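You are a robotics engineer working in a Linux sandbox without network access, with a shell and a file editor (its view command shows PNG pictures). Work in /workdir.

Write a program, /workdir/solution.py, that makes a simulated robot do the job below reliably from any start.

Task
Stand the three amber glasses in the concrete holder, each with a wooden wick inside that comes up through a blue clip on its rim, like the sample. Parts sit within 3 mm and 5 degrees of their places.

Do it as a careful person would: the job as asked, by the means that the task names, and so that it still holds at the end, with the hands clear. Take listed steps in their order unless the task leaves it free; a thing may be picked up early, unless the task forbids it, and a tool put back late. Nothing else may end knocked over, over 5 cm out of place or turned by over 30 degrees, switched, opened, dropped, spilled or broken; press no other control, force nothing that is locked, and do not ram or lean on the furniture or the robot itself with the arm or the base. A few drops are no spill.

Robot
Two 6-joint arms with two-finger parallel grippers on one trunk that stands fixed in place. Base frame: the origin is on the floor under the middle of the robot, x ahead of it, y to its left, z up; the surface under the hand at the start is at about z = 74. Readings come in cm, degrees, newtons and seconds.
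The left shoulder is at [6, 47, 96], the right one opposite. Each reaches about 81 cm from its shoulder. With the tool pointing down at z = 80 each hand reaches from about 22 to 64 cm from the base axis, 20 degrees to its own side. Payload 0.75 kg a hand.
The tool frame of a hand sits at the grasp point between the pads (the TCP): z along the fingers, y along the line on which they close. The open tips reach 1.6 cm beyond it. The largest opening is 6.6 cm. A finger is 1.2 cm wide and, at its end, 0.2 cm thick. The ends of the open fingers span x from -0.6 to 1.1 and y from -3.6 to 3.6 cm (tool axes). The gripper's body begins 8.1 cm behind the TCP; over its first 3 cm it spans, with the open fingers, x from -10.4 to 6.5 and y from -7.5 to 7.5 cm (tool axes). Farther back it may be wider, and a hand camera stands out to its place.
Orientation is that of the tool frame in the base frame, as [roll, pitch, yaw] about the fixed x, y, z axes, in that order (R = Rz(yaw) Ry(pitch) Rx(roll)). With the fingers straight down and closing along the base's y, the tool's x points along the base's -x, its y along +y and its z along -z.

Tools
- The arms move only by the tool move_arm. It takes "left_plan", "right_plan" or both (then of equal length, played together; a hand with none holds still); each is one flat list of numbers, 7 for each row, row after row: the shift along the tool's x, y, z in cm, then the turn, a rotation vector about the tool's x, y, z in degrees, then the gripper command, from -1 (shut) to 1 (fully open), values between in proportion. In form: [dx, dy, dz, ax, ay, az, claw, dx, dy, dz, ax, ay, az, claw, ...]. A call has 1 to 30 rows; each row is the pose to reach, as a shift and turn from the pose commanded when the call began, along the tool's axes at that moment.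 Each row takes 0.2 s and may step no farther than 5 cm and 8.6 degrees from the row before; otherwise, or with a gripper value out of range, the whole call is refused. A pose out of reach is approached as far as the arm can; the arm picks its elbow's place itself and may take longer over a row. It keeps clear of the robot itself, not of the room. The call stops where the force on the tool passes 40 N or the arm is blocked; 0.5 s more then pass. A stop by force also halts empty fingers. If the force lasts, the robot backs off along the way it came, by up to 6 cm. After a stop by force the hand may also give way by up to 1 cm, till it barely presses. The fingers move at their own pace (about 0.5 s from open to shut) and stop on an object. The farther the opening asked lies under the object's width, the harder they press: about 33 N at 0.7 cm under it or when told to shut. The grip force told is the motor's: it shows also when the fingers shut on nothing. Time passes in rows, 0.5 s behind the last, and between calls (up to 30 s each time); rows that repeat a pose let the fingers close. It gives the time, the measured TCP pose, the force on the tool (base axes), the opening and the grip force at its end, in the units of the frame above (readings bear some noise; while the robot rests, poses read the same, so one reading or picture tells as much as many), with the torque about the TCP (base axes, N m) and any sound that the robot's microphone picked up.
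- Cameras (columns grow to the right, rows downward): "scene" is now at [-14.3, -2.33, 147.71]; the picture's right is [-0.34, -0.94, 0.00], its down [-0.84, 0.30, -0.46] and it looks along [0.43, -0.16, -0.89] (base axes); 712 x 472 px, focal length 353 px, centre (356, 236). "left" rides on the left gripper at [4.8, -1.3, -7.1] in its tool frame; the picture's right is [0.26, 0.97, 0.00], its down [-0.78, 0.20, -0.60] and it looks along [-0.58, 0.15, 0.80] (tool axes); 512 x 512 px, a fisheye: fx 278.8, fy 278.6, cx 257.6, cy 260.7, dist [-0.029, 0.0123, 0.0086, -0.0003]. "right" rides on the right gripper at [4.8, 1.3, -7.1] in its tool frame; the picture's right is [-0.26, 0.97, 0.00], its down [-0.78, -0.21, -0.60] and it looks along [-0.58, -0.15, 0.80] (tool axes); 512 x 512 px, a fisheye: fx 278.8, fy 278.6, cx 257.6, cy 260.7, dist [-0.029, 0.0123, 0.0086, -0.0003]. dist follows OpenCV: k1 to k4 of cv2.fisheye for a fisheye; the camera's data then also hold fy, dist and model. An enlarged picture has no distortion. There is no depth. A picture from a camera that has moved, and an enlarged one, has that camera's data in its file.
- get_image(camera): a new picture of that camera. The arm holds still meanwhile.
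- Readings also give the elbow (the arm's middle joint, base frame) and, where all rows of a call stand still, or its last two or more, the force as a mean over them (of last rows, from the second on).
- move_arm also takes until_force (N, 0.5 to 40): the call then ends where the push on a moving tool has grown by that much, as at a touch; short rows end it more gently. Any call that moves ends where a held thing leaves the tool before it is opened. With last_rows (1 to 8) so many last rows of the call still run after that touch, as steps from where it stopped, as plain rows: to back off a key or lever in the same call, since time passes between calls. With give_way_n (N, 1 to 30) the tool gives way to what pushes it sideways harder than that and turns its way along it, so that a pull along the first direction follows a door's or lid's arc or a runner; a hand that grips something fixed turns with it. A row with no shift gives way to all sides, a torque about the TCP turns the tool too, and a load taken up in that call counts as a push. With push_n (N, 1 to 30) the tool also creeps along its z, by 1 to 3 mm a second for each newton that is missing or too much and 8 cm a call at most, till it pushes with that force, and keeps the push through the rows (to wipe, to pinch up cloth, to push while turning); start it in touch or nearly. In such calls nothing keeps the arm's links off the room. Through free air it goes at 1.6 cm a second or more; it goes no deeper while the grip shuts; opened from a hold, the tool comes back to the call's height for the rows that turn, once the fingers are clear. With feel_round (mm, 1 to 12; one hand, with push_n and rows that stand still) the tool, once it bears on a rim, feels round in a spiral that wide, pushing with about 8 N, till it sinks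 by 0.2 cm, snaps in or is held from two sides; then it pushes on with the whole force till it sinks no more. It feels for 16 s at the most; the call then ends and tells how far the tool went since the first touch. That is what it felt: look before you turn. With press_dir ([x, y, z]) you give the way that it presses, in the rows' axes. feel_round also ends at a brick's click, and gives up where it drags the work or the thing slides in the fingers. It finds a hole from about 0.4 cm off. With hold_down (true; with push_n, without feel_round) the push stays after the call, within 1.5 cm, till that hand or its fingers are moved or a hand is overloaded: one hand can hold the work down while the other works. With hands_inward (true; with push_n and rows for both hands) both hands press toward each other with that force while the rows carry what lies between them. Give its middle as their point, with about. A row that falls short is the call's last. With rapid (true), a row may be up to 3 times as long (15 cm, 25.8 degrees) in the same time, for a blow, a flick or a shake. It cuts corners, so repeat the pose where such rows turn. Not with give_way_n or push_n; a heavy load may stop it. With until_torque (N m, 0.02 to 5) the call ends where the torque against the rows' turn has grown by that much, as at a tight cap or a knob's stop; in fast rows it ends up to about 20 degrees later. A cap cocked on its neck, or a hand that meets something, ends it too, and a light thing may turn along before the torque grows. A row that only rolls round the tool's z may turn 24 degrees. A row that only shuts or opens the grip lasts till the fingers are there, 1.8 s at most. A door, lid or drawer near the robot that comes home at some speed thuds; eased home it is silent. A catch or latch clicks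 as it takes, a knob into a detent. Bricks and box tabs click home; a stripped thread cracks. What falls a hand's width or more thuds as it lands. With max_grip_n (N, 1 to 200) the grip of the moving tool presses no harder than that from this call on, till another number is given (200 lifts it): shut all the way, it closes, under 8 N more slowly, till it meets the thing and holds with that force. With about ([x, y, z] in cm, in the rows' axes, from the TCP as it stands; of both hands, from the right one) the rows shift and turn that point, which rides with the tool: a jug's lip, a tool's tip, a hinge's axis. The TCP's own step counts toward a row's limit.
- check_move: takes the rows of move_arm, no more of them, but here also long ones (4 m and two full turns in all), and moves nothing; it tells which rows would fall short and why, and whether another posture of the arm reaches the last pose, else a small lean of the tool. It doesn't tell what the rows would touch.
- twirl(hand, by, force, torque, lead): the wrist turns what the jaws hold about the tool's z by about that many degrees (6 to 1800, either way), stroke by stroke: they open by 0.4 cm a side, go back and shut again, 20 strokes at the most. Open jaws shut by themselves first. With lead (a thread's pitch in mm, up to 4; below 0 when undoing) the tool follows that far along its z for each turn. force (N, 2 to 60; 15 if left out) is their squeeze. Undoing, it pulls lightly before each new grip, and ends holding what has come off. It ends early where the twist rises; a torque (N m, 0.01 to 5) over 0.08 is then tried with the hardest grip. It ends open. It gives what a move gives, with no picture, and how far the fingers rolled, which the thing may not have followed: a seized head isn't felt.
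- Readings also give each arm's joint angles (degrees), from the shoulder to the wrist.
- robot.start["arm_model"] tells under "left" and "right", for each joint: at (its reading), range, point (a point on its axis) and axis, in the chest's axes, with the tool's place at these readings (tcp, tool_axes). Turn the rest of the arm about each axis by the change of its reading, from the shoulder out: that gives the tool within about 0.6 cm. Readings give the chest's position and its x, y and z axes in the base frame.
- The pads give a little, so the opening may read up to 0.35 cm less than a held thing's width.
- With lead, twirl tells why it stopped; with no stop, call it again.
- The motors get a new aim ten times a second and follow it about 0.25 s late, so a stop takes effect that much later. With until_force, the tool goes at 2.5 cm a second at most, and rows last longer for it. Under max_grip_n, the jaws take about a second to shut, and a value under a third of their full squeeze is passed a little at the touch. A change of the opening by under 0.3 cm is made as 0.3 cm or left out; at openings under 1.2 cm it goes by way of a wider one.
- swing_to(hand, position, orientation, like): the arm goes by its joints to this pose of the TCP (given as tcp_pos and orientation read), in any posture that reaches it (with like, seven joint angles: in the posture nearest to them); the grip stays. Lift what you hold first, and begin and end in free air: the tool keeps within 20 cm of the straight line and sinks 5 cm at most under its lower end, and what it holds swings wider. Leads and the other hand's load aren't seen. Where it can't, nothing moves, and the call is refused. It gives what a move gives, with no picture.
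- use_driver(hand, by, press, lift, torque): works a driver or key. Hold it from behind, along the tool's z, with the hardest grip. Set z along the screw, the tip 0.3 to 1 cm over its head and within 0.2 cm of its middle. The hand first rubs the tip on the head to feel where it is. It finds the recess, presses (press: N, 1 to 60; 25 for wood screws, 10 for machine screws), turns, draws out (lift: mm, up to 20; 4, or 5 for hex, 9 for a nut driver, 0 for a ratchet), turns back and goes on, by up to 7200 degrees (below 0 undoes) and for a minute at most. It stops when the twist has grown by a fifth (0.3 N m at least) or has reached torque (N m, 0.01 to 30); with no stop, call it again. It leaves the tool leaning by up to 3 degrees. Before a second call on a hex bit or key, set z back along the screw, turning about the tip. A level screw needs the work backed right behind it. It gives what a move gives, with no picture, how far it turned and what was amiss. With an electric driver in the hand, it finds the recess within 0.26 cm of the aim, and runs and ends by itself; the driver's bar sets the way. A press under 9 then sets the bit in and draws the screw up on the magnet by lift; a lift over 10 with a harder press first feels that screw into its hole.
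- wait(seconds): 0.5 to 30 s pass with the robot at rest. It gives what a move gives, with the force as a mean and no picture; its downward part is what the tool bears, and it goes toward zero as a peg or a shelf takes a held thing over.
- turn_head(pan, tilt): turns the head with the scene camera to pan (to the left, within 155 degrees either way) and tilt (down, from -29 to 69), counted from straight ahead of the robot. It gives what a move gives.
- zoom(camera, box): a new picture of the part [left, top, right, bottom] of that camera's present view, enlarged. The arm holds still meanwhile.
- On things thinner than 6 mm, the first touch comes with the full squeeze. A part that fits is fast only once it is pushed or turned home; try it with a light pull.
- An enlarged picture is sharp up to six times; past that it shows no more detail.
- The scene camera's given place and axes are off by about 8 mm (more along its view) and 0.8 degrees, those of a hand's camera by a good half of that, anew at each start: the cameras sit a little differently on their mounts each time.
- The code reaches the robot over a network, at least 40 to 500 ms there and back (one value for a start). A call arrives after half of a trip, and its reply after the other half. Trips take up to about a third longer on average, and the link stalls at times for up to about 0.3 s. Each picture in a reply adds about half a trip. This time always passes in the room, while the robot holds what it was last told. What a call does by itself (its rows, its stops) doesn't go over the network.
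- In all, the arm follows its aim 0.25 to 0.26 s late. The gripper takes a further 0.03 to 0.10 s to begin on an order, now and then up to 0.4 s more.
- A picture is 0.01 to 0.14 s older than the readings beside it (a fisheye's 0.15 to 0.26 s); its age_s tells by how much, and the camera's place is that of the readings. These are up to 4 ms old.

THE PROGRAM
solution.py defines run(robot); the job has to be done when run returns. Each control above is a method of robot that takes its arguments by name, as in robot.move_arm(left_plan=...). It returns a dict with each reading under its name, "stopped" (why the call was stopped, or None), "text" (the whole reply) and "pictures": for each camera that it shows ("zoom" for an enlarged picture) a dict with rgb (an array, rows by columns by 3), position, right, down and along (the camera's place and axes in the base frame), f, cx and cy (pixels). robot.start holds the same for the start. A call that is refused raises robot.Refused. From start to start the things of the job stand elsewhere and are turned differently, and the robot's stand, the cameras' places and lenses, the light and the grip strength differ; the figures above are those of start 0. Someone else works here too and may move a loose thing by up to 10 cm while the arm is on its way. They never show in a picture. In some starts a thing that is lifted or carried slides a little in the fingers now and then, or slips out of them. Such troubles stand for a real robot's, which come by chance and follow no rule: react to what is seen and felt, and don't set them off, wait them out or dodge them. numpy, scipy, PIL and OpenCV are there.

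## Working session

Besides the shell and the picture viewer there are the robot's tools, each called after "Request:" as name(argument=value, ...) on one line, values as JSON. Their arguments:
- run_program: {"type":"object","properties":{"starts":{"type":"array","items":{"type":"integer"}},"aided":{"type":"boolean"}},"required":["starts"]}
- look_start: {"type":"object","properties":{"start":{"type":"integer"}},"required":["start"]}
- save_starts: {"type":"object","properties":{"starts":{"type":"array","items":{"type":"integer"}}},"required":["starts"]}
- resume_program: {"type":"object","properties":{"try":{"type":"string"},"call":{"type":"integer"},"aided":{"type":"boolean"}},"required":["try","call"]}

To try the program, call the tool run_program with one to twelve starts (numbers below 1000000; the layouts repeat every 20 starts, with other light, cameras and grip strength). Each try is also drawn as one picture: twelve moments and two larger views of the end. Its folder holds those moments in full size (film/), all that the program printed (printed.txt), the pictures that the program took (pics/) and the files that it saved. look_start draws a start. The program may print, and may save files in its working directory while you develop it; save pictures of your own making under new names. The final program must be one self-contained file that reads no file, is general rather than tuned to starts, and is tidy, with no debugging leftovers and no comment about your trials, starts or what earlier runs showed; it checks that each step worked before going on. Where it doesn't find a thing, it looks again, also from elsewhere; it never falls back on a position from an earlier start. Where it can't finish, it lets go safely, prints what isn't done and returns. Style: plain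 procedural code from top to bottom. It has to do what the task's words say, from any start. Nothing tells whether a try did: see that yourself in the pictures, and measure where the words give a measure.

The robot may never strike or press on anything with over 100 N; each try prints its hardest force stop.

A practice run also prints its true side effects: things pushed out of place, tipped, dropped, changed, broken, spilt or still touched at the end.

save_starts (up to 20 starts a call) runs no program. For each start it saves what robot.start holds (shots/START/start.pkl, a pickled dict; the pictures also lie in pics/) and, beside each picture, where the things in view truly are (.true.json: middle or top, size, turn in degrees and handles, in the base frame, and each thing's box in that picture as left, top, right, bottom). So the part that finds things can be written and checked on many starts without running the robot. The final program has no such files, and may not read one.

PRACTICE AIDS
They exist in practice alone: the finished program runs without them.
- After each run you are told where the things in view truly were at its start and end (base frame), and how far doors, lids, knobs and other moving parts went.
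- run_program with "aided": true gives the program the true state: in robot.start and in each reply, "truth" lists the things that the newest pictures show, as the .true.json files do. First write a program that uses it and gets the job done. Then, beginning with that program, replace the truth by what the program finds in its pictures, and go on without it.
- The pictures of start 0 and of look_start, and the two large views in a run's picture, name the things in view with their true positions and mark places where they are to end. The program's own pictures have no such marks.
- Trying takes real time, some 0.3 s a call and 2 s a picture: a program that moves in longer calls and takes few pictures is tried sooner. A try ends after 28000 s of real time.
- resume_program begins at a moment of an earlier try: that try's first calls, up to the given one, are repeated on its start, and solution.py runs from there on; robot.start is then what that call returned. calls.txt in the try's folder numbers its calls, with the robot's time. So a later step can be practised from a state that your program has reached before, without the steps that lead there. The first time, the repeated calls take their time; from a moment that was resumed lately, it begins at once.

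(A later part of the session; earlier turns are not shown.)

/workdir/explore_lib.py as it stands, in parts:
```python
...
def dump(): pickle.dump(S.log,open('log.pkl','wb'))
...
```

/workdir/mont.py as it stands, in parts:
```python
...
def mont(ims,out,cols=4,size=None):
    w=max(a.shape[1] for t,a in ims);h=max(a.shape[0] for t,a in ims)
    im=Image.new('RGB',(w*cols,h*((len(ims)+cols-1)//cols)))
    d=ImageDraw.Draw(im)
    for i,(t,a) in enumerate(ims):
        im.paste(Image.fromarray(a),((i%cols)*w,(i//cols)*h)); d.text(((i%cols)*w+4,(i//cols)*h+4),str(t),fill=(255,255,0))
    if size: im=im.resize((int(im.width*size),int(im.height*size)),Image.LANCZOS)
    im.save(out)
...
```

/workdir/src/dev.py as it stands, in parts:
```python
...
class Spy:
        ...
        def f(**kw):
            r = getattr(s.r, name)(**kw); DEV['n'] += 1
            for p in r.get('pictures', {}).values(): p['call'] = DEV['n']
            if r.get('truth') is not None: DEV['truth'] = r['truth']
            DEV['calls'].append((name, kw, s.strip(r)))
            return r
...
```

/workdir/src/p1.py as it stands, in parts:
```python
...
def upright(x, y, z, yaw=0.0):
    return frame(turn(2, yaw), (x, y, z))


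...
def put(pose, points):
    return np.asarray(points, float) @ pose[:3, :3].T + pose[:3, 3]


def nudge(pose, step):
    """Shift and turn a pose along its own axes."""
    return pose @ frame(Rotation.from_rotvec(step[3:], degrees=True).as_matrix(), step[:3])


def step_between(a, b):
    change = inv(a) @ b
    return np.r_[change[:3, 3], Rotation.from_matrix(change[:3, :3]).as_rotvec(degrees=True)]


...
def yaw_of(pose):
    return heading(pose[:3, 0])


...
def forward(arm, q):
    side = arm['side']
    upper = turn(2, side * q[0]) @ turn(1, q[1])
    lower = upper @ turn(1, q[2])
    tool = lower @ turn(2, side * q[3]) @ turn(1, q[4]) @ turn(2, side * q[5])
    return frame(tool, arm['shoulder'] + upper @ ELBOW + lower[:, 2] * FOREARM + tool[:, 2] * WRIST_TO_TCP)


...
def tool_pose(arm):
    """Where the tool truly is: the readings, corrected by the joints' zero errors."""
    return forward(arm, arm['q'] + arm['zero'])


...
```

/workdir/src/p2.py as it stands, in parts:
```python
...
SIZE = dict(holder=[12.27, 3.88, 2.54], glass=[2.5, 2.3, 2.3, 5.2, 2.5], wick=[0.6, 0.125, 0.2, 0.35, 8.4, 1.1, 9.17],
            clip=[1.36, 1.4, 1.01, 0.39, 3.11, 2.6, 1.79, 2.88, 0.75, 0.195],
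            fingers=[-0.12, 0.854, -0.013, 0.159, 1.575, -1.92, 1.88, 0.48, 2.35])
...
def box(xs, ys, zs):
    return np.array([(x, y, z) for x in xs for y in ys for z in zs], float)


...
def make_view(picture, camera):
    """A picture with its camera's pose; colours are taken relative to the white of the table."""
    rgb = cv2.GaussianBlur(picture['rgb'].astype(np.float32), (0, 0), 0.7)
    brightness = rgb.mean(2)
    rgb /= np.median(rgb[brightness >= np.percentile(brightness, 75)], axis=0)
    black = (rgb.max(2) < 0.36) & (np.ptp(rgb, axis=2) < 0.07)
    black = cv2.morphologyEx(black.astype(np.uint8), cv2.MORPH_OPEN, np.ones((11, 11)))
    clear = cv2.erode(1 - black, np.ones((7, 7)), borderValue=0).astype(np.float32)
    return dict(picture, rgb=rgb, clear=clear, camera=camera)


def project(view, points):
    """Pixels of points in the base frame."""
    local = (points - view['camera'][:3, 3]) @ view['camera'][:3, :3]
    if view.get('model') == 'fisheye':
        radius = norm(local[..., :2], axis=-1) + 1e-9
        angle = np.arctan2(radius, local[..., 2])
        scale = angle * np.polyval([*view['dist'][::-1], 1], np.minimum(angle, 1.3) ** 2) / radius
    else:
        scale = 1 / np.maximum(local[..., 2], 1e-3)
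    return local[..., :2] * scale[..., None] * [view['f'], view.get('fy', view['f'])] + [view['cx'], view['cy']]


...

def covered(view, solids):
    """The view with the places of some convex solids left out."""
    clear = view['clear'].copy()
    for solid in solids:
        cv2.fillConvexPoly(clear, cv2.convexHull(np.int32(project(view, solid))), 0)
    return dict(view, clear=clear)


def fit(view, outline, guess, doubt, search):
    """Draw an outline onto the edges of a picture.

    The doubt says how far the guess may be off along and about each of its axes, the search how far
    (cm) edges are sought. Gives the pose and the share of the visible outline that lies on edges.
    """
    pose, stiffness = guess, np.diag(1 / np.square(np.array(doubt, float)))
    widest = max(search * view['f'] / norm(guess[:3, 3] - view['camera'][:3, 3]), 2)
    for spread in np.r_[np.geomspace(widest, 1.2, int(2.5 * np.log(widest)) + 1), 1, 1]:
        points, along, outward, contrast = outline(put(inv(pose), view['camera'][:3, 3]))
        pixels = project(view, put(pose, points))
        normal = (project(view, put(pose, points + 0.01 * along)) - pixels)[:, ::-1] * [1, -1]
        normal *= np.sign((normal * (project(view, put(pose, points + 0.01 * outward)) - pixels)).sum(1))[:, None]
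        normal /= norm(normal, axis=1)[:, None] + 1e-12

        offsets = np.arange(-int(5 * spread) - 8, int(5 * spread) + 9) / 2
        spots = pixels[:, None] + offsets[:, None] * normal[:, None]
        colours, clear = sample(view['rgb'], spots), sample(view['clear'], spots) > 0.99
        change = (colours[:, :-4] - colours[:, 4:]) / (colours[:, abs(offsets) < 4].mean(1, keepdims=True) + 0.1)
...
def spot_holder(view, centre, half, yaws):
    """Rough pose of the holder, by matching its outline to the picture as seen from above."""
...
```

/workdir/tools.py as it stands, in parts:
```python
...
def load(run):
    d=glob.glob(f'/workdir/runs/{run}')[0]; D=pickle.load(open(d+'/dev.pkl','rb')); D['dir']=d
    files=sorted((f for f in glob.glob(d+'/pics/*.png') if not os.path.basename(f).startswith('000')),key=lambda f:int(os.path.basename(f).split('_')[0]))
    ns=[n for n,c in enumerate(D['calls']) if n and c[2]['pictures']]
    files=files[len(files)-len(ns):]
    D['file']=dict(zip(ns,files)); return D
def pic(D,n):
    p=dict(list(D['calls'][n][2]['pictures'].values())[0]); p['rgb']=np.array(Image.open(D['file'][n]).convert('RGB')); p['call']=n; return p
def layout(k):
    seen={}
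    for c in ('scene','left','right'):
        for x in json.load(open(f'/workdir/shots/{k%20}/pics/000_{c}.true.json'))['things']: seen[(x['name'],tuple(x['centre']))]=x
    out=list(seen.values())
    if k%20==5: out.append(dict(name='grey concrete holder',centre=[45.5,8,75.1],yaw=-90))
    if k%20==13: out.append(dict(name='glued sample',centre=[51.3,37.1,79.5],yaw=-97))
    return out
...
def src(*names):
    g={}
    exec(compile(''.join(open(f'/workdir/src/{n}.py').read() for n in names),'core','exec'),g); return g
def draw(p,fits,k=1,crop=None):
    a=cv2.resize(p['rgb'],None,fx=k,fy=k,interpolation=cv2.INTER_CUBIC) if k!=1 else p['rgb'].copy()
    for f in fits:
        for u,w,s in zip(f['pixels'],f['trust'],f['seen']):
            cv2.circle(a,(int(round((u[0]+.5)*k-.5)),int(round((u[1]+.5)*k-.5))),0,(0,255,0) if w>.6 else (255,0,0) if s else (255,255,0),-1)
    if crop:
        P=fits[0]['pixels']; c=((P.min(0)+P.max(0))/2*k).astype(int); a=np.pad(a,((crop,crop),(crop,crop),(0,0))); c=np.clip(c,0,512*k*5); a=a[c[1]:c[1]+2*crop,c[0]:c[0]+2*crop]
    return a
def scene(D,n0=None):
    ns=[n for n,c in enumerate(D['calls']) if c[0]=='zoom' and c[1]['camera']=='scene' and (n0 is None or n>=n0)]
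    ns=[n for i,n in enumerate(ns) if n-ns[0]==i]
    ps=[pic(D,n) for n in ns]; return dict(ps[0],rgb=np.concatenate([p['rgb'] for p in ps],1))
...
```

View /workdir/start0/pics/000_scene.png

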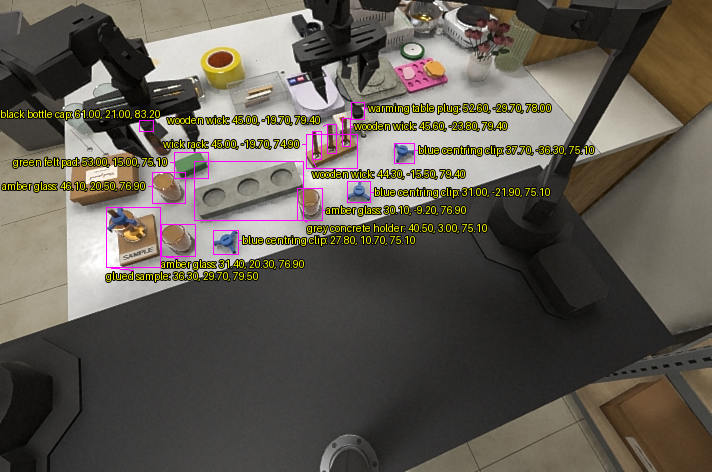

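```bash
cd /workdir && cat mont.py && ls runs/005_start0/pics runs/007_start0/pics runs/010_start32/pics && python3 -c "
from tools import *
for x in layout(0): print(x)
"
```

```text
import sys,pickle,glob
from PIL import Image, ImageDraw
def mont(ims,out,cols=4,size=None):
    w=max(a.shape[1] for t,a in ims);h=max(a.shape[0] for t,a in ims)
    im=Image.new('RGB',(w*cols,h*((len(ims)+cols-1)//cols)))
    d=ImageDraw.Draw(im)
    for i,(t,a) in enumerate(ims):
        im.paste(Image.fromarray(a),((i%cols)*w,(i//cols)*h)); d.text(((i%cols)*w+4,(i//cols)*h+4),str(t),fill=(255,255,0))
    if size: im=im.resize((int(im.width*size),int(im.height*size)),Image.LANCZOS)
    im.save(out)
if __name__=='__main__':
    L=pickle.load(open(glob.glob(f'runs/{sys.argv[1]}*/log.pkl')[0],'rb'))
    ims=[(t,p['rgb']) for t,r in L for p in r['pictures'].values()]
    print([t for t,_ in ims])
    if len(sys.argv)>2: ims=[x for x in ims if x[0] in sys.argv[2].split(',')]
    mont(ims,'view/a.png',int(sys.argv[3]) if len(sys.argv)>3 else 4)
runs/005_start0/pics:
000_left.json
000_left.png
000_right.json
000_right.png
000_scene.json
000_scene.png
005_left.json
005_left.png
006_zoom.json
006_zoom.png
010_left.json
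010_left.png
011_zoom.json
011_zoom.png
013_left.json
013_left.png
014_zoom.json
014_zoom.png
017_left.json
017_left.png
018_zoom.json
018_zoom.png
024_right.json
024_right.png
026_zoom.json
026_zoom.png
027_left.json
027_left.png
028_zoom.json
028_zoom.png
030_right.json
030_right.png
031_zoom.json
031_zoom.png
033_right.json
033_right.png
034_zoom.json
034_zoom.png
037_right.json
037_right.png
038_zoom.json
038_zoom.png
041_right.json
041_right.png
042_zoom.json
042_zoom.png

runs/007_start0/pics:
000_left.json
000_left.png
000_right.json
000_right.png
000_scene.json
000_scene.png
003_zoom.json
003_zoom.png
006_zoom.json
006_zoom.png
008_zoom.json
008_zoom.png
011_left.json
011_left.png
012_zoom.json
012_zoom.png
014_left.json
014_left.png
015_zoom.json
015_zoom.png
017_left.json
017_left.png
018_zoom.json
018_zoom.png
021_left.json
021_left.png
022_zoom.json
022_zoom.png
024_left.json
024_left.png
025_zoom.json
025_zoom.png
027_left.json
027_left.png
028_zoom.json
028_zoom.png
034_left.json
034_left.png
035_zoom.json
035_zoom.png
041_left.json
041_left.png
042_zoom.json
042_zoom.png
049_left.json
049_left.png
050_zoom.json
050_zoom.png
062_left.json
062_left.png
063_zoom.json
063_zoom.png
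066_left.json
066_left.png
067_zoom.json
067_zoom.png
075_right.json
075_right.png
076_zoom.json
076_zoom.png
083_right.json
083_right.png
084_zoom.json
084_zoom.png
088_left.json
088_left.png
089_zoom.json
089_zoom.png
090_left.json
090_left.png
091_zoom.json
091_zoom.png
092_left.json
092_left.png
093_zoom.json
093_zoom.png
095_left.json
095_left.png
096_zoom.json
096_zoom.png
097_left.json
097_left.png
098_zoom.json
098_zoom.png

runs/010_start32/pics:
000_left.json
000_left.png
000_right.json
000_right.png
000_scene.json
000_scene.png
008_scene.json
008_scene.png
009_zoom.json
009_zoom.png
010_zoom.json
010_zoom.png
011_left.json
011_left.png
014_left.json
014_left.png
017_left.json
017_left.png
019_left.json
019_left.png
022_left.json
022_left.png
024_left.json
024_left.png
028_left.json
028_left.png
039_right.json
039_right.png
042_right.json
042_right.png
045_right.json
045_right.png
047_right.json
047_right.png
050_right.json
050_right.png
052_right.json
052_right.png
056_right.json
056_right.png
071_right.json
071_right.png
085_right.json
085_right.png
{'name': 'amber glass', 'centre': [46.1, 20.5, 76.9], 'size': [5.0, 5.0, 5.8], 'yaw': 135.0, 'tilt': 0, 'foot_top_z': [74.0, 79.8], 'box': [499, 142, 550, 196]}
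{'name': 'wooden wick', 'centre': [44.3, -15.5, 79.4], 'size': [2.2, 2.2, 9.3], 'yaw': -73.0, 'tilt': 0, 'foot_top_z': [74.8, 84.1], 'box': [306, 158, 334, 199]}
{'name': 'blue centring clip', 'centre': [31.0, -21.9, 75.1], 'size': [5.8, 5.0, 2.2], 'yaw': -115.0, 'tilt': 0, 'foot_top_z': [74.0, 76.2], 'box': [217, 48, 271, 94]}
{'name': 'amber glass', 'centre': [30.1, -9.2, 76.9], 'size': [5.0, 5.0, 5.8], 'yaw': 11.0, 'tilt': 0, 'foot_top_z': [74.0, 79.8], 'box': [321, 19, 395, 79]}
{'name': 'wooden wick', 'centre': [45.0, -19.7, 79.4], 'size': [2.2, 2.2, 9.3], 'yaw': -93.0, 'tilt': 0, 'foot_top_z': [74.8, 84.1], 'box': [274, 169, 295, 211]}
{'name': 'blue centring clip', 'centre': [27.8, 10.7, 75.1], 'size': [5.8, 5.0, 2.2], 'yaw': 104.0, 'tilt': 0, 'foot_top_z': [74.0, 76.2], 'box': [445, 8, 513, 81]}
{'name': 'amber glass', 'centre': [31.4, 20.3, 76.9], 'size': [5.0, 5.0, 5.8], 'yaw': 149.0, 'tilt': 0, 'foot_top_z': [74.0, 79.8], 'box': [499, 41, 549, 105]}
{'name': 'wooden wick', 'centre': [45.6, -23.8, 79.4], 'size': [2.2, 2.2, 9.3], 'yaw': -66.0, 'tilt': 0, 'foot_top_z': [74.8, 84.1], 'box': [245, 179, 262, 223]}
{'name': 'blue centring clip', 'centre': [37.7, -36.3, 75.1], 'size': [5.8, 5.0, 2.2], 'yaw': 42.0, 'tilt': 0, 'foot_top_z': [74.0, 76.2], 'box': [121, 134, 165, 181]}
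{'name': 'wick rack', 'centre': [45.0, -19.7, 74.9], 'size': [13.0, 4.5, 1.8], 'yaw': -81.0, 'tilt': 0, 'foot_top_z': [74.0, 75.8], 'box': [231, 142, 338, 208]}
{'name': 'grey concrete holder', 'centre': [40.5, 3.0, 75.1], 'size': [25.0, 8.0, 2.2], 'yaw': -90.0, 'tilt': 0, 'foot_top_z': [74.0, 76.2], 'box': [343, 60, 527, 193]}
{'name': 'desk socket switch', 'centre': [52.3, -25.5, 77.0], 'handles': [[52.3, -25.5, 77.2]], 'moves': 'turns', 'axis': [0.0, 1.0, 0.0], 'pivot': [52.2, -25.5, 76.7], 'now': 12.0, 'shut_open': [-12.0, 12.0], 'box': [245, 229, 258, 244]}
{'name': 'warming table plug', 'centre': [52.6, -29.7, 78.0], 'size': [3.0, 3.7, 1.9], 'yaw': 90.0, 'tilt': 0, 'foot_top_z': [77.0, 78.9], 'box': [208, 233, 233, 267]}
{'name': 'glued sample', 'centre': [36.3, 29.7, 79.5], 'size': [8.0, 11.0, 11.1], 'yaw': -90.0, 'tilt': 0, 'foot_top_z': [74.0, 85.1], 'box': [519, 82, 562, 150]}
{'name': 'green felt pad', 'centre': [53.0, 15.0, 75.1], 'corners': [[50.3, 17.9, 75.0], [51.5, 11.3, 75.3], [55.7, 12.1, 75.3], [54.5, 18.7, 75.3]], 'top_z': 76.2, 'box': [470, 178, 508, 201]}
{'name': 'black bottle cap', 'centre': [61.0, 21.0, 83.2], 'size': [2.5, 2.5, 1.5], 'yaw': 74.0, 'tilt': 0, 'foot_top_z': [82.4, 83.9]}
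```

```bash
cd /workdir && python3 -c "
from tools import *
fs=['007_start0/pics/011_left','007_start0/pics/021_left','007_start0/pics/041_left','007_start0/pics/083_right','005_start0/pics/013_left','005_start0/pics/017_left','005_start0/pics/037_right','005_start0/pics/041_right']
mont([(f,np.array(Image.open('runs/'+f+'.png').convert('RGB'))) for f in fs],'view/a.png',4,0.8)
"
```

```text
(no output)
```

View /workdir/view/a.png

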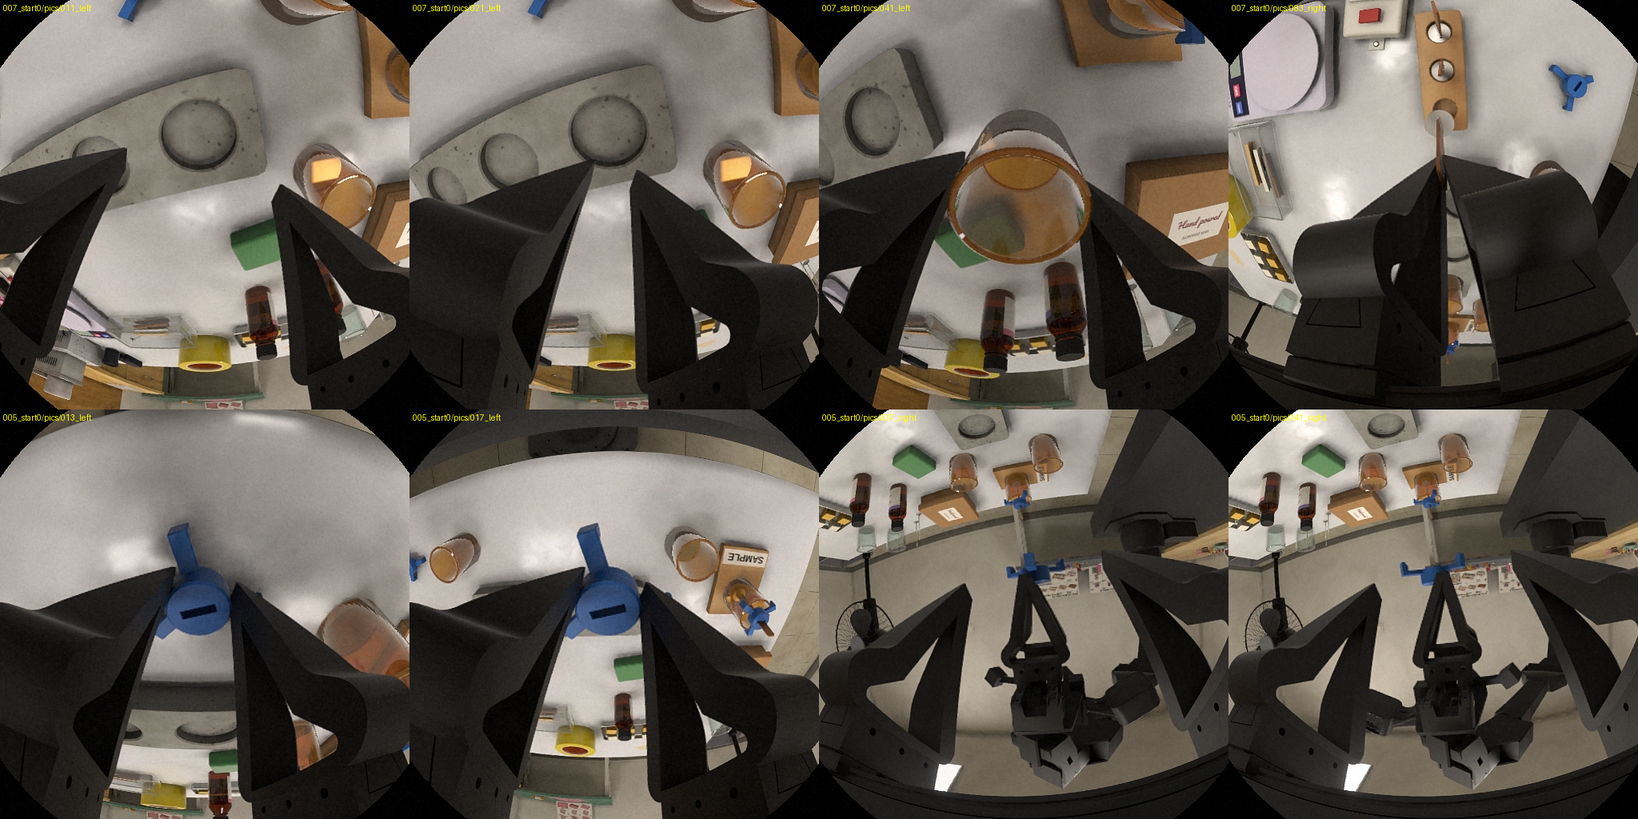

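```bash
cd /workdir && cat > t_cal.py <<'EOF'
from tools import *
import time,sys
globals().update(src('p1','p2'))
def find_fingers(arm,p):
    view=make_view(p,arm['mount']); view['clear'][:]=1
    pose,q=fit(view,finger_outline,np.eye(4),(.4,.4,.4,.35,.35,.35),.7)
    arm['mount']=inv(pose)@arm['mount']
    return pose,q,view
def solve(arms,sights,H):
    def parts(x): return x[:12].reshape(2,6),x[12:24].reshape(2,6),upright(x[24],x[25],H[2,3],x[26])
    def misses(x):
        zeros,slips,h=parts(x)
        out=[zeros.ravel()/2.0,(slips/[.02,.02,.02,.3,.3,.3]).ravel()]
        for i,q,seen in sights:
            cam=forward(arms[i],q+zeros[i])@nudge(np.eye(4),slips[i])@arms[i]['mount']
            out.append(step_between(h,cam@seen)/[.08,.08,.1,.3,.4,.25])
        return np.concatenate(out)
    r=least_squares(misses,np.r_[np.zeros(24),H[:2,3],yaw_of(H)],loss='soft_l1',f_scale=2)
    return parts(r.x),misses(r.x)[24:].reshape(-1,6)*[.08,.08,.1,.3,.4,.25]
if __name__=='__main__':
  ims=[]; out={}
  for run in sys.argv[1:]:
    for d in sorted(glob.glob('runs/'+run)):
      D=load(os.path.basename(d)); k=int(d.split('start')[1]); p=scene(D); v=make_view(p,cam(p)); T=layout(k); t0=time.time()
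      H=spot_holder(v,(45,0),(20,30),range(0,180,6)); H,q=fit(v,holder_outline,H,(2,2,.01,.01,.01,5),.6)
      Ht=[x['centre'] for x in T if 'holder' in x['name']][0]
      arms=[];sights=[]
      for tag,n,kw in D['notes']:
        if tag=='park':
          arm=kw['arm']; arms.append(arm); p=pic(D,n); pose,q,v=find_fingers(arm,p); print(k,arm['hand'],'fingers',step_between(np.eye(4),pose),round(q,2))
          ims.append((f'{k}',draw(p,[v['fit']])))
        if tag=='view':
          arm=arms[-1]; arm['q']=kw['arm']['q']; p=pic(D,n); v=make_view(p,tool_pose(arm)@arm['mount']); t0=time.time()
          G=spot_holder(v,H[:2,3],(7,7),yaw_of(H)+np.arange(-9,10,3)); G2,q=fit(v,holder_outline,G,(1,1,2,5,5,3),1.0); G3,q3=fit(v,holder_outline,G2,(1,1,2,5,5,3),.5)
          print('   ',step_between(H,G)[[0,1,5]],step_between(H,G2),round(q,2),round(q3,2),step_between(G2,G3),round(time.time()-t0,1))
          if q3>.7: sights.append((len(arms)-1,arm['q'],inv(v['camera'])@G3))
          ims.append((f'{k} {q3:.2f}',draw(p,[v['fit']])))
      (zeros,slips,h),res=solve(arms,sights,H)
      print(zeros,slips[:,3:],h[:2,3]-Ht[:2],round(yaw_of(h),2),'rms',np.sqrt((res**2).mean(0)))
      for a,z,s in zip(arms,zeros,slips): a['zero']=z; a['mount']=nudge(np.eye(4),s)@a['mount']
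      out[k]=(arms,h)
  pickle.dump(out,open('cal.pkl','wb'))
  mont(ims[:12],'view/a.png',4,.7)
EOF
python3 t_cal.py '010*'
```

```text
24 left fingers [-0.17  0.16 -0.29  0.24 -0.03 -0.03] 1.0
    [ 0.75 -0.25  3.  ] [ 1.2   0.14  0.85 -0.12  1.63  1.63] 0.93 0.93 [ 0.    0.    0.   -0.    0.04 -0.02] 0.1
    [0.75 0.5  3.  ] [ 0.81  0.69  0.33 -0.17  2.1   0.94] 0.97 0.97 [ 0.    0.    0.   -0.01  0.05 -0.06] 0.1
    [ 1.   -0.25  3.  ] [ 1.2   0.41  0.7  -0.45  1.89  1.8 ] 0.95 0.95 [ 0.    0.    0.    0.01  0.06 -0.06] 0.1
    [-0.   -0.75 -0.  ] [ 1.28 -0.25  1.07 -0.56  1.77  1.57] 0.98 0.98 [ 0.01  0.    0.01  0.05 -0.03  0.01] 0.2
    [ 0.5  -0.25 -0.  ] [ 1.58 -0.76  0.86  0.41  1.04  1.51] 0.95 0.95 [ 0.02 -0.    0.01  0.01 -0.03 -0.  ] 0.2
24 right fingers [ 0.29  0.03  0.26  0.12  0.03 -0.27] 0.95
    [ 2.   -0.25  3.  ] [ 1.93  0.07  0.25 -4.13  0.42  4.29] 0.99 0.99 [ 0.   -0.   -0.01 -0.15 -0.01  0.02] 0.2
    [ 1. -0.  3.] [ 0.62 -0.16  0.11 -2.8   1.49  3.79] 0.89 0.89 [-0.    0.    0.01 -0.12  0.02  0.  ] 0.1
    [ 1.75 -0.    3.  ] [ 1.57  0.31  0.06 -4.49  0.89  4.39] 0.97 0.96 [ 0.   -0.   -0.01 -0.13 -0.02  0.02] 0.1
    [ 2.75 -0.5   6.  ] [ 2.71  0.27  0.95 -2.8   0.27  4.93] 1.0 1.0 [ 0.    0.    0.   -0.01  0.09 -0.06] 0.1
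    [ 2.75 -0.5   6.  ] [ 2.79  0.04  0.69 -2.27  0.64  4.71] 1.0 1.0 [ 0.   -0.   -0.   -0.01  0.02 -0.01] 0.1
[[ 1.    0.16  0.51 -0.85  1.34 -0.56]
 [-0.03 -0.04  0.35  1.97  1.91  4.34]] [[-0.21 -0.34  0.01]
 [-0.19 -0.35  0.07]] [-1.5 -0. ] 89.91 rms [0.13 0.09 0.2  0.83 0.35 0.22]
32 left fingers [ 0.81 -0.02 -0.46  0.25  0.11 -0.28] 1.0
    [-0.75  0.75  3.  ] [-0.81  0.98  0.28  1.91  0.6   1.  ] 1.0 1.0 [ 0.    0.    0.    0.05  0.04 -0.01] 0.1
    [-0.74  1.    0.  ] [-0.69  1.   -0.02  2.34  0.11  1.34] 0.99 0.99 [-0.    0.    0.    0.03 -0.01  0.  ] 0.1
    [0.01 1.   3.  ] [-0.02  0.71 -0.4   2.25  0.41  1.77] 0.98 0.98 [ 0.    0.    0.    0.02  0.02 -0.02] 0.1
    [-1.49  1.01  0.  ] [-1.02  1.16  0.35  2.23  1.51  0.62] 0.99 0.99 [ 0.01  0.    0.01  0.1  -0.03  0.01] 0.1
    [-2.    0.26 -3.  ] [-0.97  0.79  0.66  2.74  1.39  0.34] 0.8 0.8 [ 0.   -0.    0.01  0.16 -0.02  0.01] 0.1
32 right fingers [-0.45  0.03 -0.04  0.21 -0.27 -0.11] 0.98
    [-0.51 -1.   -6.  ] [-1.03  0.14  1.18 -0.57 -2.8  -1.89] 0.96 0.96 [-0.    0.    0.   -0.01 -0.02  0.04] 0.1
    [-5.26 -1.47  0.  ] [-8.47 -1.45  1.72  4.73  0.56 -2.47] 0.58 0.57 [-0.36  0.    0.13 -0.71  0.38  0.03] 0.1
    [ 1.99 -1.26 -3.  ] [-1.3  -0.5   1.4  -0.73 -2.51 -2.62] 0.95 0.95 [-0.05  0.02  0.04  0.21  0.09 -0.04] 0.1
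    [-0.5  0.5 -3. ] [-0.68  0.99  0.54  0.4  -2.4  -1.42] 0.9 0.9 [-0.   -0.   -0.    0.   -0.15  0.16] 0.1
    [-0.73  3.   -3.  ] [-0.69  1.87 -0.71  1.8  -1.67 -0.85] 0.88 0.88 [-0.01 -0.05 -0.02 -0.03 -0.17  0.36] 0.1
[[ 2.47  0.74 -0.64 -2.   -1.6   0.65]
 [ 0.02 -0.21  0.73 -1.5   1.81 -0.45]] [[-0.12 -0.07 -0.01]
 [-0.29 -0.09 -0.01]] [-0.71 -1.24] 89.19 rms [0.06 0.07 0.08 0.34 0.26 0.18]
40 left fingers [-0.04 -0.51 -0.36  0.29 -0.1  -0.16] 0.99
    [-0.52  0.99  3.  ] [-0.44  1.3   0.51 -0.78  0.55  0.54] 0.95 0.95 [ 0.    0.   -0.   -0.06  0.02 -0.01] 0.1
    [-0.77  1.24  0.  ] [-0.65  1.49  0.39 -1.    0.52  0.46] 0.99 0.99 [-0.    0.   -0.   -0.02 -0.    0.  ] 0.1
    [-0.52  1.24  0.  ] [-0.48  1.72  0.58 -0.68  0.44  0.74] 0.94 0.94 [ 0.    0.01  0.01  0.02 -0.01  0.02] 0.1
    [-0.52  0.99  0.  ] [ 0.02  1.29  0.81 -1.32 -0.07  0.55] 0.8 0.81 [ 0.03  0.01  0.04 -0.06 -0.12  0.03] 0.1
    [-0.52  1.24  0.  ] [-0.21  1.12  0.57  1.51 -0.04  0.23] 0.84 0.85 [ 0.   -0.    0.    0.08 -0.01 -0.  ] 0.1
40 right fingers [ 0.07 -0.03  0.4  -0.01  0.05 -0.03] 0.95
    [-1.53  1.73 -3.  ] [-1.46  1.71  0.1   1.97  0.18 -2.14] 0.99 0.99 [-0.  -0.   0.   0.1 -0.   0. ] 0.1
    [-0.53  1.74 -3.  ] [-1.12  1.42  0.89  4.2  -0.07 -1.78] 0.86 0.86 [ 0.   -0.   -0.    0.19 -0.03 -0.01] 0.1
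    [-1.27  1.23 -3.  ] [-1.36  1.14 -0.    2.93 -0.65 -2.97] 0.95 0.95 [-0.   -0.    0.    0.09  0.01 -0.  ] 0.1
    [-3.04  2.7  -3.  ] [-2.73  2.08 -0.9   3.47  0.78 -3.12] 0.97 0.97 [ 0.   -0.   -0.    0.05  0.02 -0.02] 0.1
    [-1.78  1.97 -3.  ] [-1.71  1.93 -0.31  3.37  0.68 -2.39] 0.99 0.99 [-0.    0.    0.    0.03 -0.    0.  ] 0.1
[[-0.05  0.74 -0.36  0.24  0.89  1.05]
 [ 2.18  0.8  -1.01 -2.93 -1.42 -1.38]] [[ 0.01 -0.4  -0.02]
 [-0.4  -0.4  -0.03]] [-0.49  0.19] 90.76 rms [0.12 0.1  0.16 1.06 0.32 0.18]
53 left fingers [ 0.47  0.39 -0.01 -0.03  0.2   0.08] 1.0
    [-0.99  2.01  3.  ] [-0.84  2.46  0.72  0.75  2.46  0.05] 0.95 0.95 [ 0.    0.    0.01  0.01  0.11 -0.06] 0.1
    [-0.98  3.26  0.  ] [-0.78  3.09 -0.27  1.8   1.64 -0.06] 0.94 0.94 [ 0.    0.    0.    0.02  0.01 -0.01] 0.1
    [-0.24  2.5   3.  ] [-0.34  2.74  0.33  1.53  2.22  0.31] 0.97 0.97 [ 0.    0.01  0.01  0.02  0.13 -0.11] 0.1
    [-1.24  1.76  3.  ] [-0.79  2.4   1.21 -0.02  2.5   0.03] 0.94 0.94 [ 0.    0.    0.    0.02  0.02 -0.02] 0.1
    [-3.99  1.52 -3.  ] [-0.09  1.7   1.85  0.61  1.95 -0.2 ] 0.86 0.86 [ 0.06 -0.    0.04 -0.09 -0.09 -0.  ] 0.1
53 right fingers [-0.07  0.15  0.93 -0.11  0.   -0.28] 0.99
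    [-0.49  1.5   0.  ] [-0.62  1.56  0.09 -3.53  0.62 -0.32] 0.96 0.96 [ 0.   -0.   -0.01 -0.09 -0.01  0.  ] 0.1
    [-4.24  1.52  0.  ] [-1.82  2.01 -1.62 -0.25  2.6  -0.85] 0.77 0.78 [ 0.4   0.06 -0.2   0.54 -0.27 -0.  ] 0.1
    [-0.74  1.75  0.  ] [-0.61  1.7  -0.08 -2.57  0.94 -0.5 ] 0.97 0.97 [ 0.   -0.   -0.01 -0.09 -0.02  0.  ] 0.1
    [-0.49  1.    0.  ] [-0.68  1.71  0.78 -2.15  0.64 -0.63] 0.96 0.96 [-0.    0.01  0.01  0.01  0.04 -0.03] 0.1
    [-0.26 -2.   -3.  ] [ 0.62  1.4   1.65 -2.48 -0.04 -2.71] 0.84 0.83 [ 0.07  0.75  0.39  0.45 -1.02  1.76] 0.1
[[ 1.66  0.19  0.54 -2.6   0.72  1.5 ]
 [-0.2  -0.68  1.35  2.35  0.51 -0.51]] [[-0.25 -0.45 -0.03]
 [-0.27  0.03 -0.01]] [-1.35  0.08] 89.84 rms [0.16 0.13 0.12 0.81 0.33 0.26]
59 left fingers [ 0.23  0.06 -0.69  0.25  0.17 -0.26] 0.98
    [1.5  1.25 3.  ] [ 1.55  1.45  0.26 -0.47 -0.22  2.25] 0.98 0.98 [ 0.    0.    0.   -0.    0.01 -0.  ] 0.1
    [1.5 1.5 3. ] [ 1.42  1.6   0.16 -0.62 -0.29  2.16] 1.0 0.99 [ 0.   -0.    0.   -0.02  0.   -0.  ] 0.1
    [1.75 1.5  3.  ] [ 1.72  1.66  0.13 -0.21  0.33  2.42] 0.98 0.98 [ 0.    0.    0.   -0.01  0.01 -0.01] 0.1
    [1.5  1.25 3.  ] [1.65 1.31 0.35 0.02 0.28 2.18] 0.99 0.99 [ 0.  0.  0. -0. -0. -0.] 0.1
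    [1.25 1.5  3.  ] [ 1.45  1.22  0.41  1.97 -0.35  1.96] 0.85 0.85 [ 0.   -0.    0.    0.11 -0.01 -0.  ] 0.1
59 right fingers [-0.6  -0.26  0.29  0.16 -0.28 -0.28] 1.0
    [1. 1. 0.] [ 1.13  1.14 -0.04 -3.99  0.17  0.25] 0.97 0.97 [ 0.   -0.   -0.01 -0.13 -0.02  0.01] 0.1
    [-1.5   0.25  0.  ] [-0.23  0.66 -1.02 -0.85  2.1  -0.19] 0.89 0.9 [ 0.2   0.07 -0.1   0.3  -0.16 -0.1 ] 0.1
    [0.75 1.25 0.  ] [ 0.92  1.25 -0.13 -2.85  0.6   0.39] 0.93 0.93 [ 0.    0.   -0.01 -0.11 -0.01  0.  ] 0.1
    [1.5  0.75 3.  ] [ 1.34  1.23  0.69 -2.6  -0.09  0.59] 0.99 0.99 [-0.    0.01  0.01  0.01  0.1  -0.06] 0.1
    [2.   0.51 3.  ] [ 1.86  1.56  0.82 -2.26 -0.2   0.74] 0.98 0.98 [ 0.    0.01  0.   -0.01  0.05 -0.06] 0.1
[[ 1.45  0.76 -0.81 -0.09  0.36 -0.74]
 [-0.54 -0.72  1.04  1.89  1.35 -0.2 ]] [[ 0.18 -0.11  0.02]
 [-0.36 -0.   -0.  ]] [-0.98 -0.72] 89.8 rms [0.11 0.09 0.26 1.   0.37 0.18]
```

View /workdir/view/a.png

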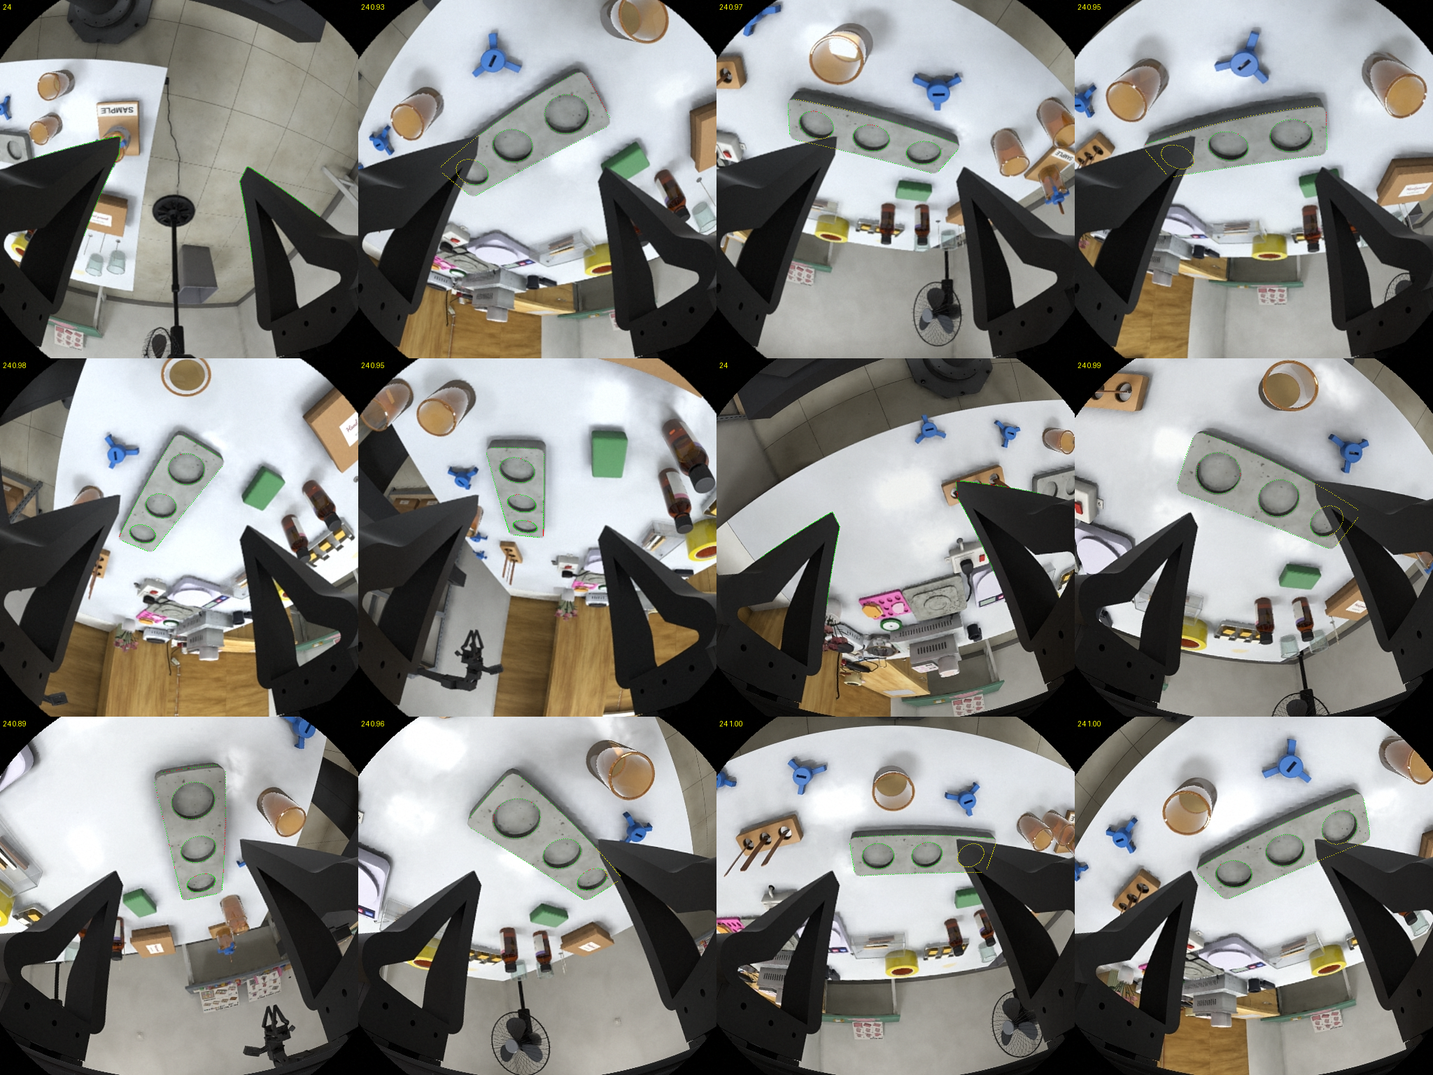

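```bash
cd /workdir && cat > t_h.py <<'EOF'
from tools import *
globals().update(src('p1','p2'))
C=pickle.load(open('cal.pkl','rb')); ims=[]
for k,idx in ((24,(2,4)),(59,(6,9))):
    D=load(f'010_start{k}'); arms,h=C[k]
    V=[(n,kw) for t,n,kw in D['notes'] if t=='view']
    for i in idx:
        n,kw=V[i]; arm=arms[i//5]; arm['q']=kw['arm']['q']; p=pic(D,n); v=make_view(p,tool_pose(arm)@arm['mount'])
        G,q=fit(v,holder_outline,h,(2,2,2,15,15,15),.5)
        ims.append((f'{k} {q:.2f}',draw(p,[v['fit']],3,330)))
mont(ims,'view/a.png',2)
EOF
python3 t_h.py
```

```text
(no output)
```

View /workdir/view/a.png

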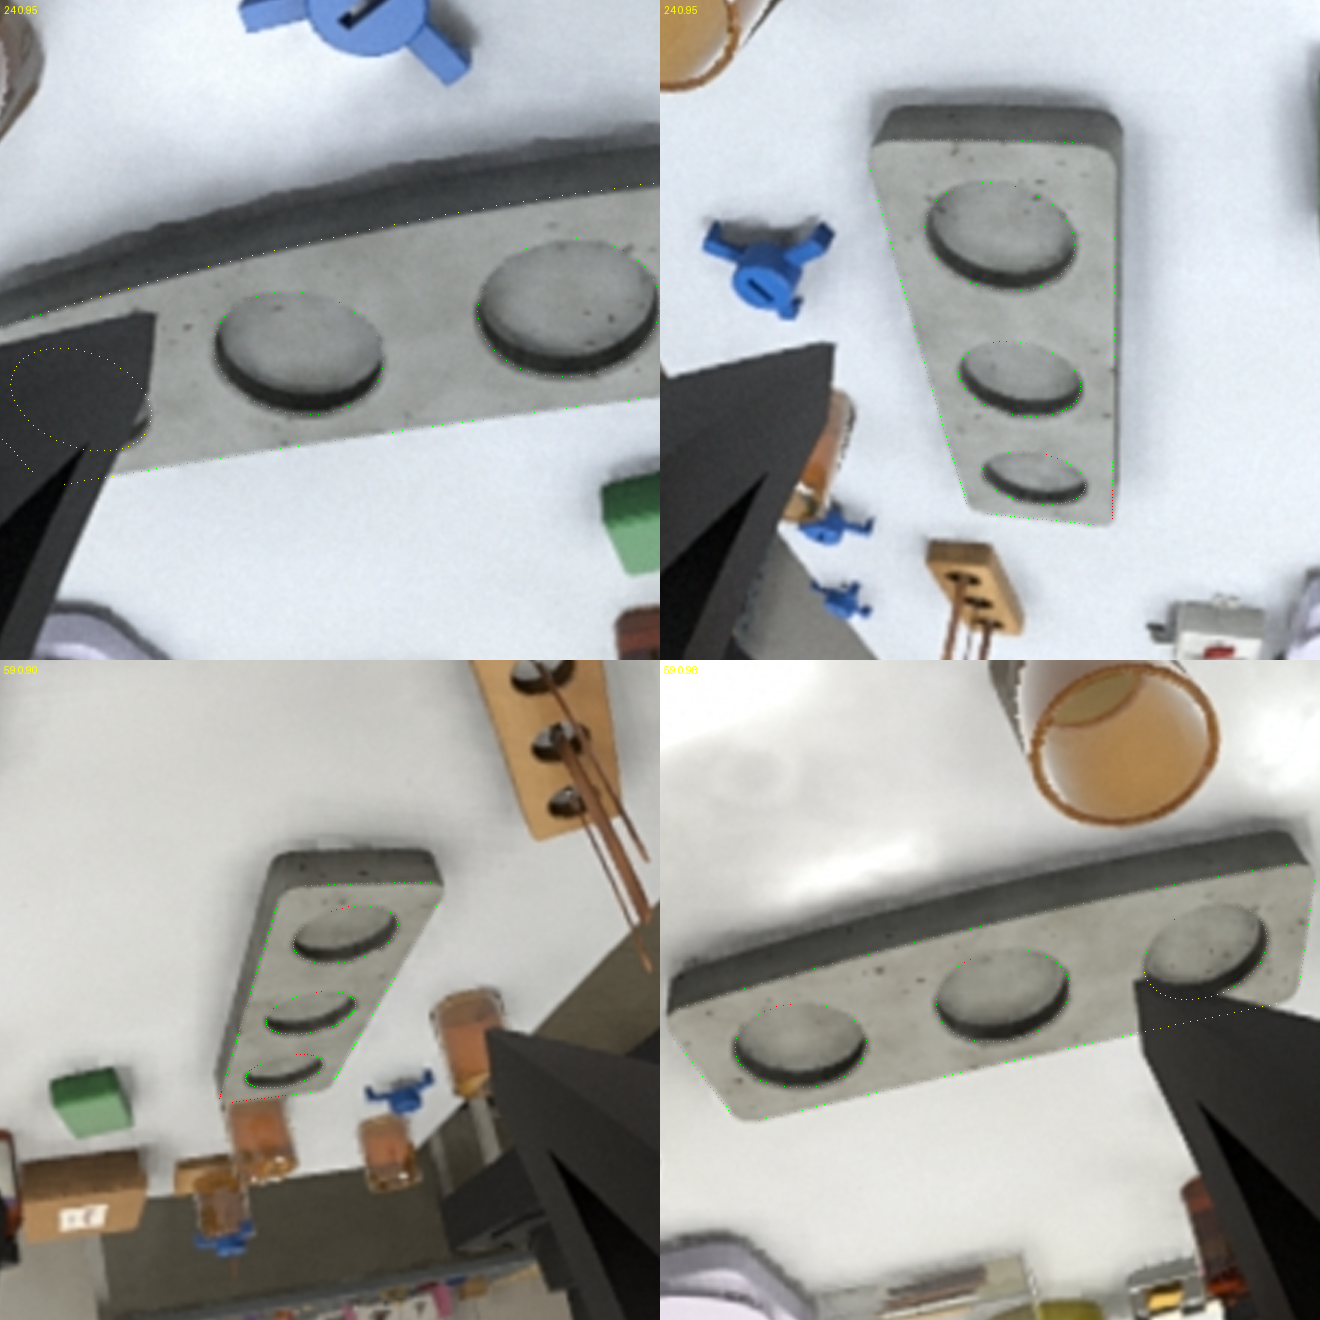

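```bash
cd /workdir && cat >> tools.py <<'EOF'
def refit(g,kind,items,free,doubt,search=.25,rounds=3,outline=None):
    """joint refit of SIZE[kind][free] over items=[[view,pose]]"""
    from scipy.spatial import cKDTree
    outline=outline or g['OUTLINE'].get(kind) or g['finger_outline']; S=g['SIZE'][kind]; inv=np.linalg.inv
    for r in range(rounds):
        A=np.zeros((len(free),)*2); b=np.zeros(len(free)); rs=[]
        for it in items:
            v=it[0]; pose,q=g['fit'](v,outline,it[1],doubt,search); f=v['fit']; eye=g['put'](inv(pose),v['camera'][:3,3])
            base=g['project'](v,g['put'](pose,outline(eye)[0])); J=[]
            _,near=cKDTree(base).query(f['pixels'])
            for i in free:
                S[i]+=.005; P=g['project'](v,g['put'](pose,outline(eye)[0])); S[i]-=.005
                if len(P)==len(base) and np.abs(P-base).max()<.4: d=(P-base)[near]
                else: d=P[cKDTree(P).query(base[near])[1]]-base[near]
                J.append(np.clip((d*f['normal']).sum(1)/.005,-60,60))
            J=np.stack(J,1); w=f['trust']*(f['trust']>.5)/(1+(f['miss']/.7)**2); K=f['slopes']
            M=inv(K.T*w@K+np.diag(.25/np.array(doubt)**2)); JK=J.T*w@K
            A+=J.T*w@J-JK@M@JK.T; b+=J.T*w@f['miss']-JK@M@(K.T*w@f['miss']); rs.append(np.sqrt((w*f['miss']**2).sum()/w.sum()))
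        d=np.linalg.solve(A+np.eye(len(free))*50,b)
        for i,x in zip(free,d): S[i]+=x
        print(kind,np.round(S,3).tolist(),'rms',round(np.mean(rs),3))
EOF
python3 - <<'EOF'
import re
s=open('/workdir/src/p2.py').read()
old=s[s.index("    black = (rgb.max(2)"):s.index("def project(view")]
s=s.replace(old,"""    return dict(picture, rgb=rgb, clear=np.ones(brightness.shape, np.float32), camera=camera)


""")
old=s[s.index("def covered(view"):s.index("def fit(view")]
s=s.replace(old,'''def covered(view, solids):
    """The view with the places of some convex solids left out."""
    clear = view['clear'].copy()
    shares = np.linspace(0, 1, 5)[:, None, None, None]
    for solid in solids:
        pixels = project(view, (solid * shares + solid[:, None] * (1 - shares)).reshape(-1, 3))
        hull = cv2.convexHull(np.int32(np.round(pixels)))
        cv2.fillConvexPoly(clear, hull, 0)
        cv2.polylines(clear, [hull], True, 0, 5)
    return dict(view, clear=clear)


def finger_solids(gap):
    """Both fingers in the tool frame, slice by slice."""
    xa, xb, ya, yb, z, xc, xd, yc, yd = SIZE['fingers']
    tip, root = box((xa, xb), (ya, yb), (z,)), box((xc, xd), (yc, yd), (-3.5,))
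    cuts = [tip + (root - tip) * share + [0, gap / 2, 0] for share in np.linspace(0, 1.5, 7)]
    return [np.r_[a, b] * [1, s, 1] for a, b in zip(cuts, cuts[1:]) for s in (-1, 1)]


def hand_view(arm, picture):
    tool = tool_pose(arm)
    return covered(make_view(picture, tool @ arm['mount']), [put(tool, s) for s in finger_solids(arm['gap'])])


''')
open('/workdir/src/p2.py','w').write(s)
EOF
cat > t_h.py <<'EOF'
from tools import *
g=src('p1','p2'); globals().update(g)
C=pickle.load(open('cal.pkl','rb')); ims=[]; items=[]; fing=[]
for k in C:
    D=load(f'010_start{k}'); arms,h=C[k]
    V=[(n,kw) for t,n,kw in D['notes'] if t=='view']
    for i in range(10):
        n,kw=V[i]; arm=arms[i//5]; arm['q']=kw['arm']['q']; p=pic(D,n); v=hand_view(arm,p)
        G,q=fit(v,holder_outline,h,(2,2,2,15,15,15),.8)
        if q>.8: items.append([v,G])
        if i in (0,5): fing.append([make_view(p,arm['mount']),np.eye(4)])
        if i==7: ims.append((f'{k} {q:.2f}',(p['rgb']*(.6+.4*v['clear'][...,None])+60*(1-v['clear'][...,None])*[1,0,0]).astype(np.uint8)))
print(len(items)); refit(g,'holder',items,[0,1,2],(2,2,2,15,15,15))
refit(g,'fingers',fing,range(9),(.4,.4,.4,.35,.35,.35),rounds=2)
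mont(ims[:3],'view/a.png',3,.7)
EOF
python3 t_h.py
```

```text
48
holder [12.248, 3.892, 2.564] rms 0.351
holder [12.232, 3.895, 2.572] rms 0.328
holder [12.223, 3.895, 2.575] rms 0.324
fingers [-0.125, 0.867, 0.013, 0.192, 1.631, -1.935, 1.936, 0.507, 2.315] rms 0.198
fingers [-0.142, 0.855, 0.025, 0.208, 1.651, -1.938, 1.941, 0.512, 2.305] rms 0.186
```

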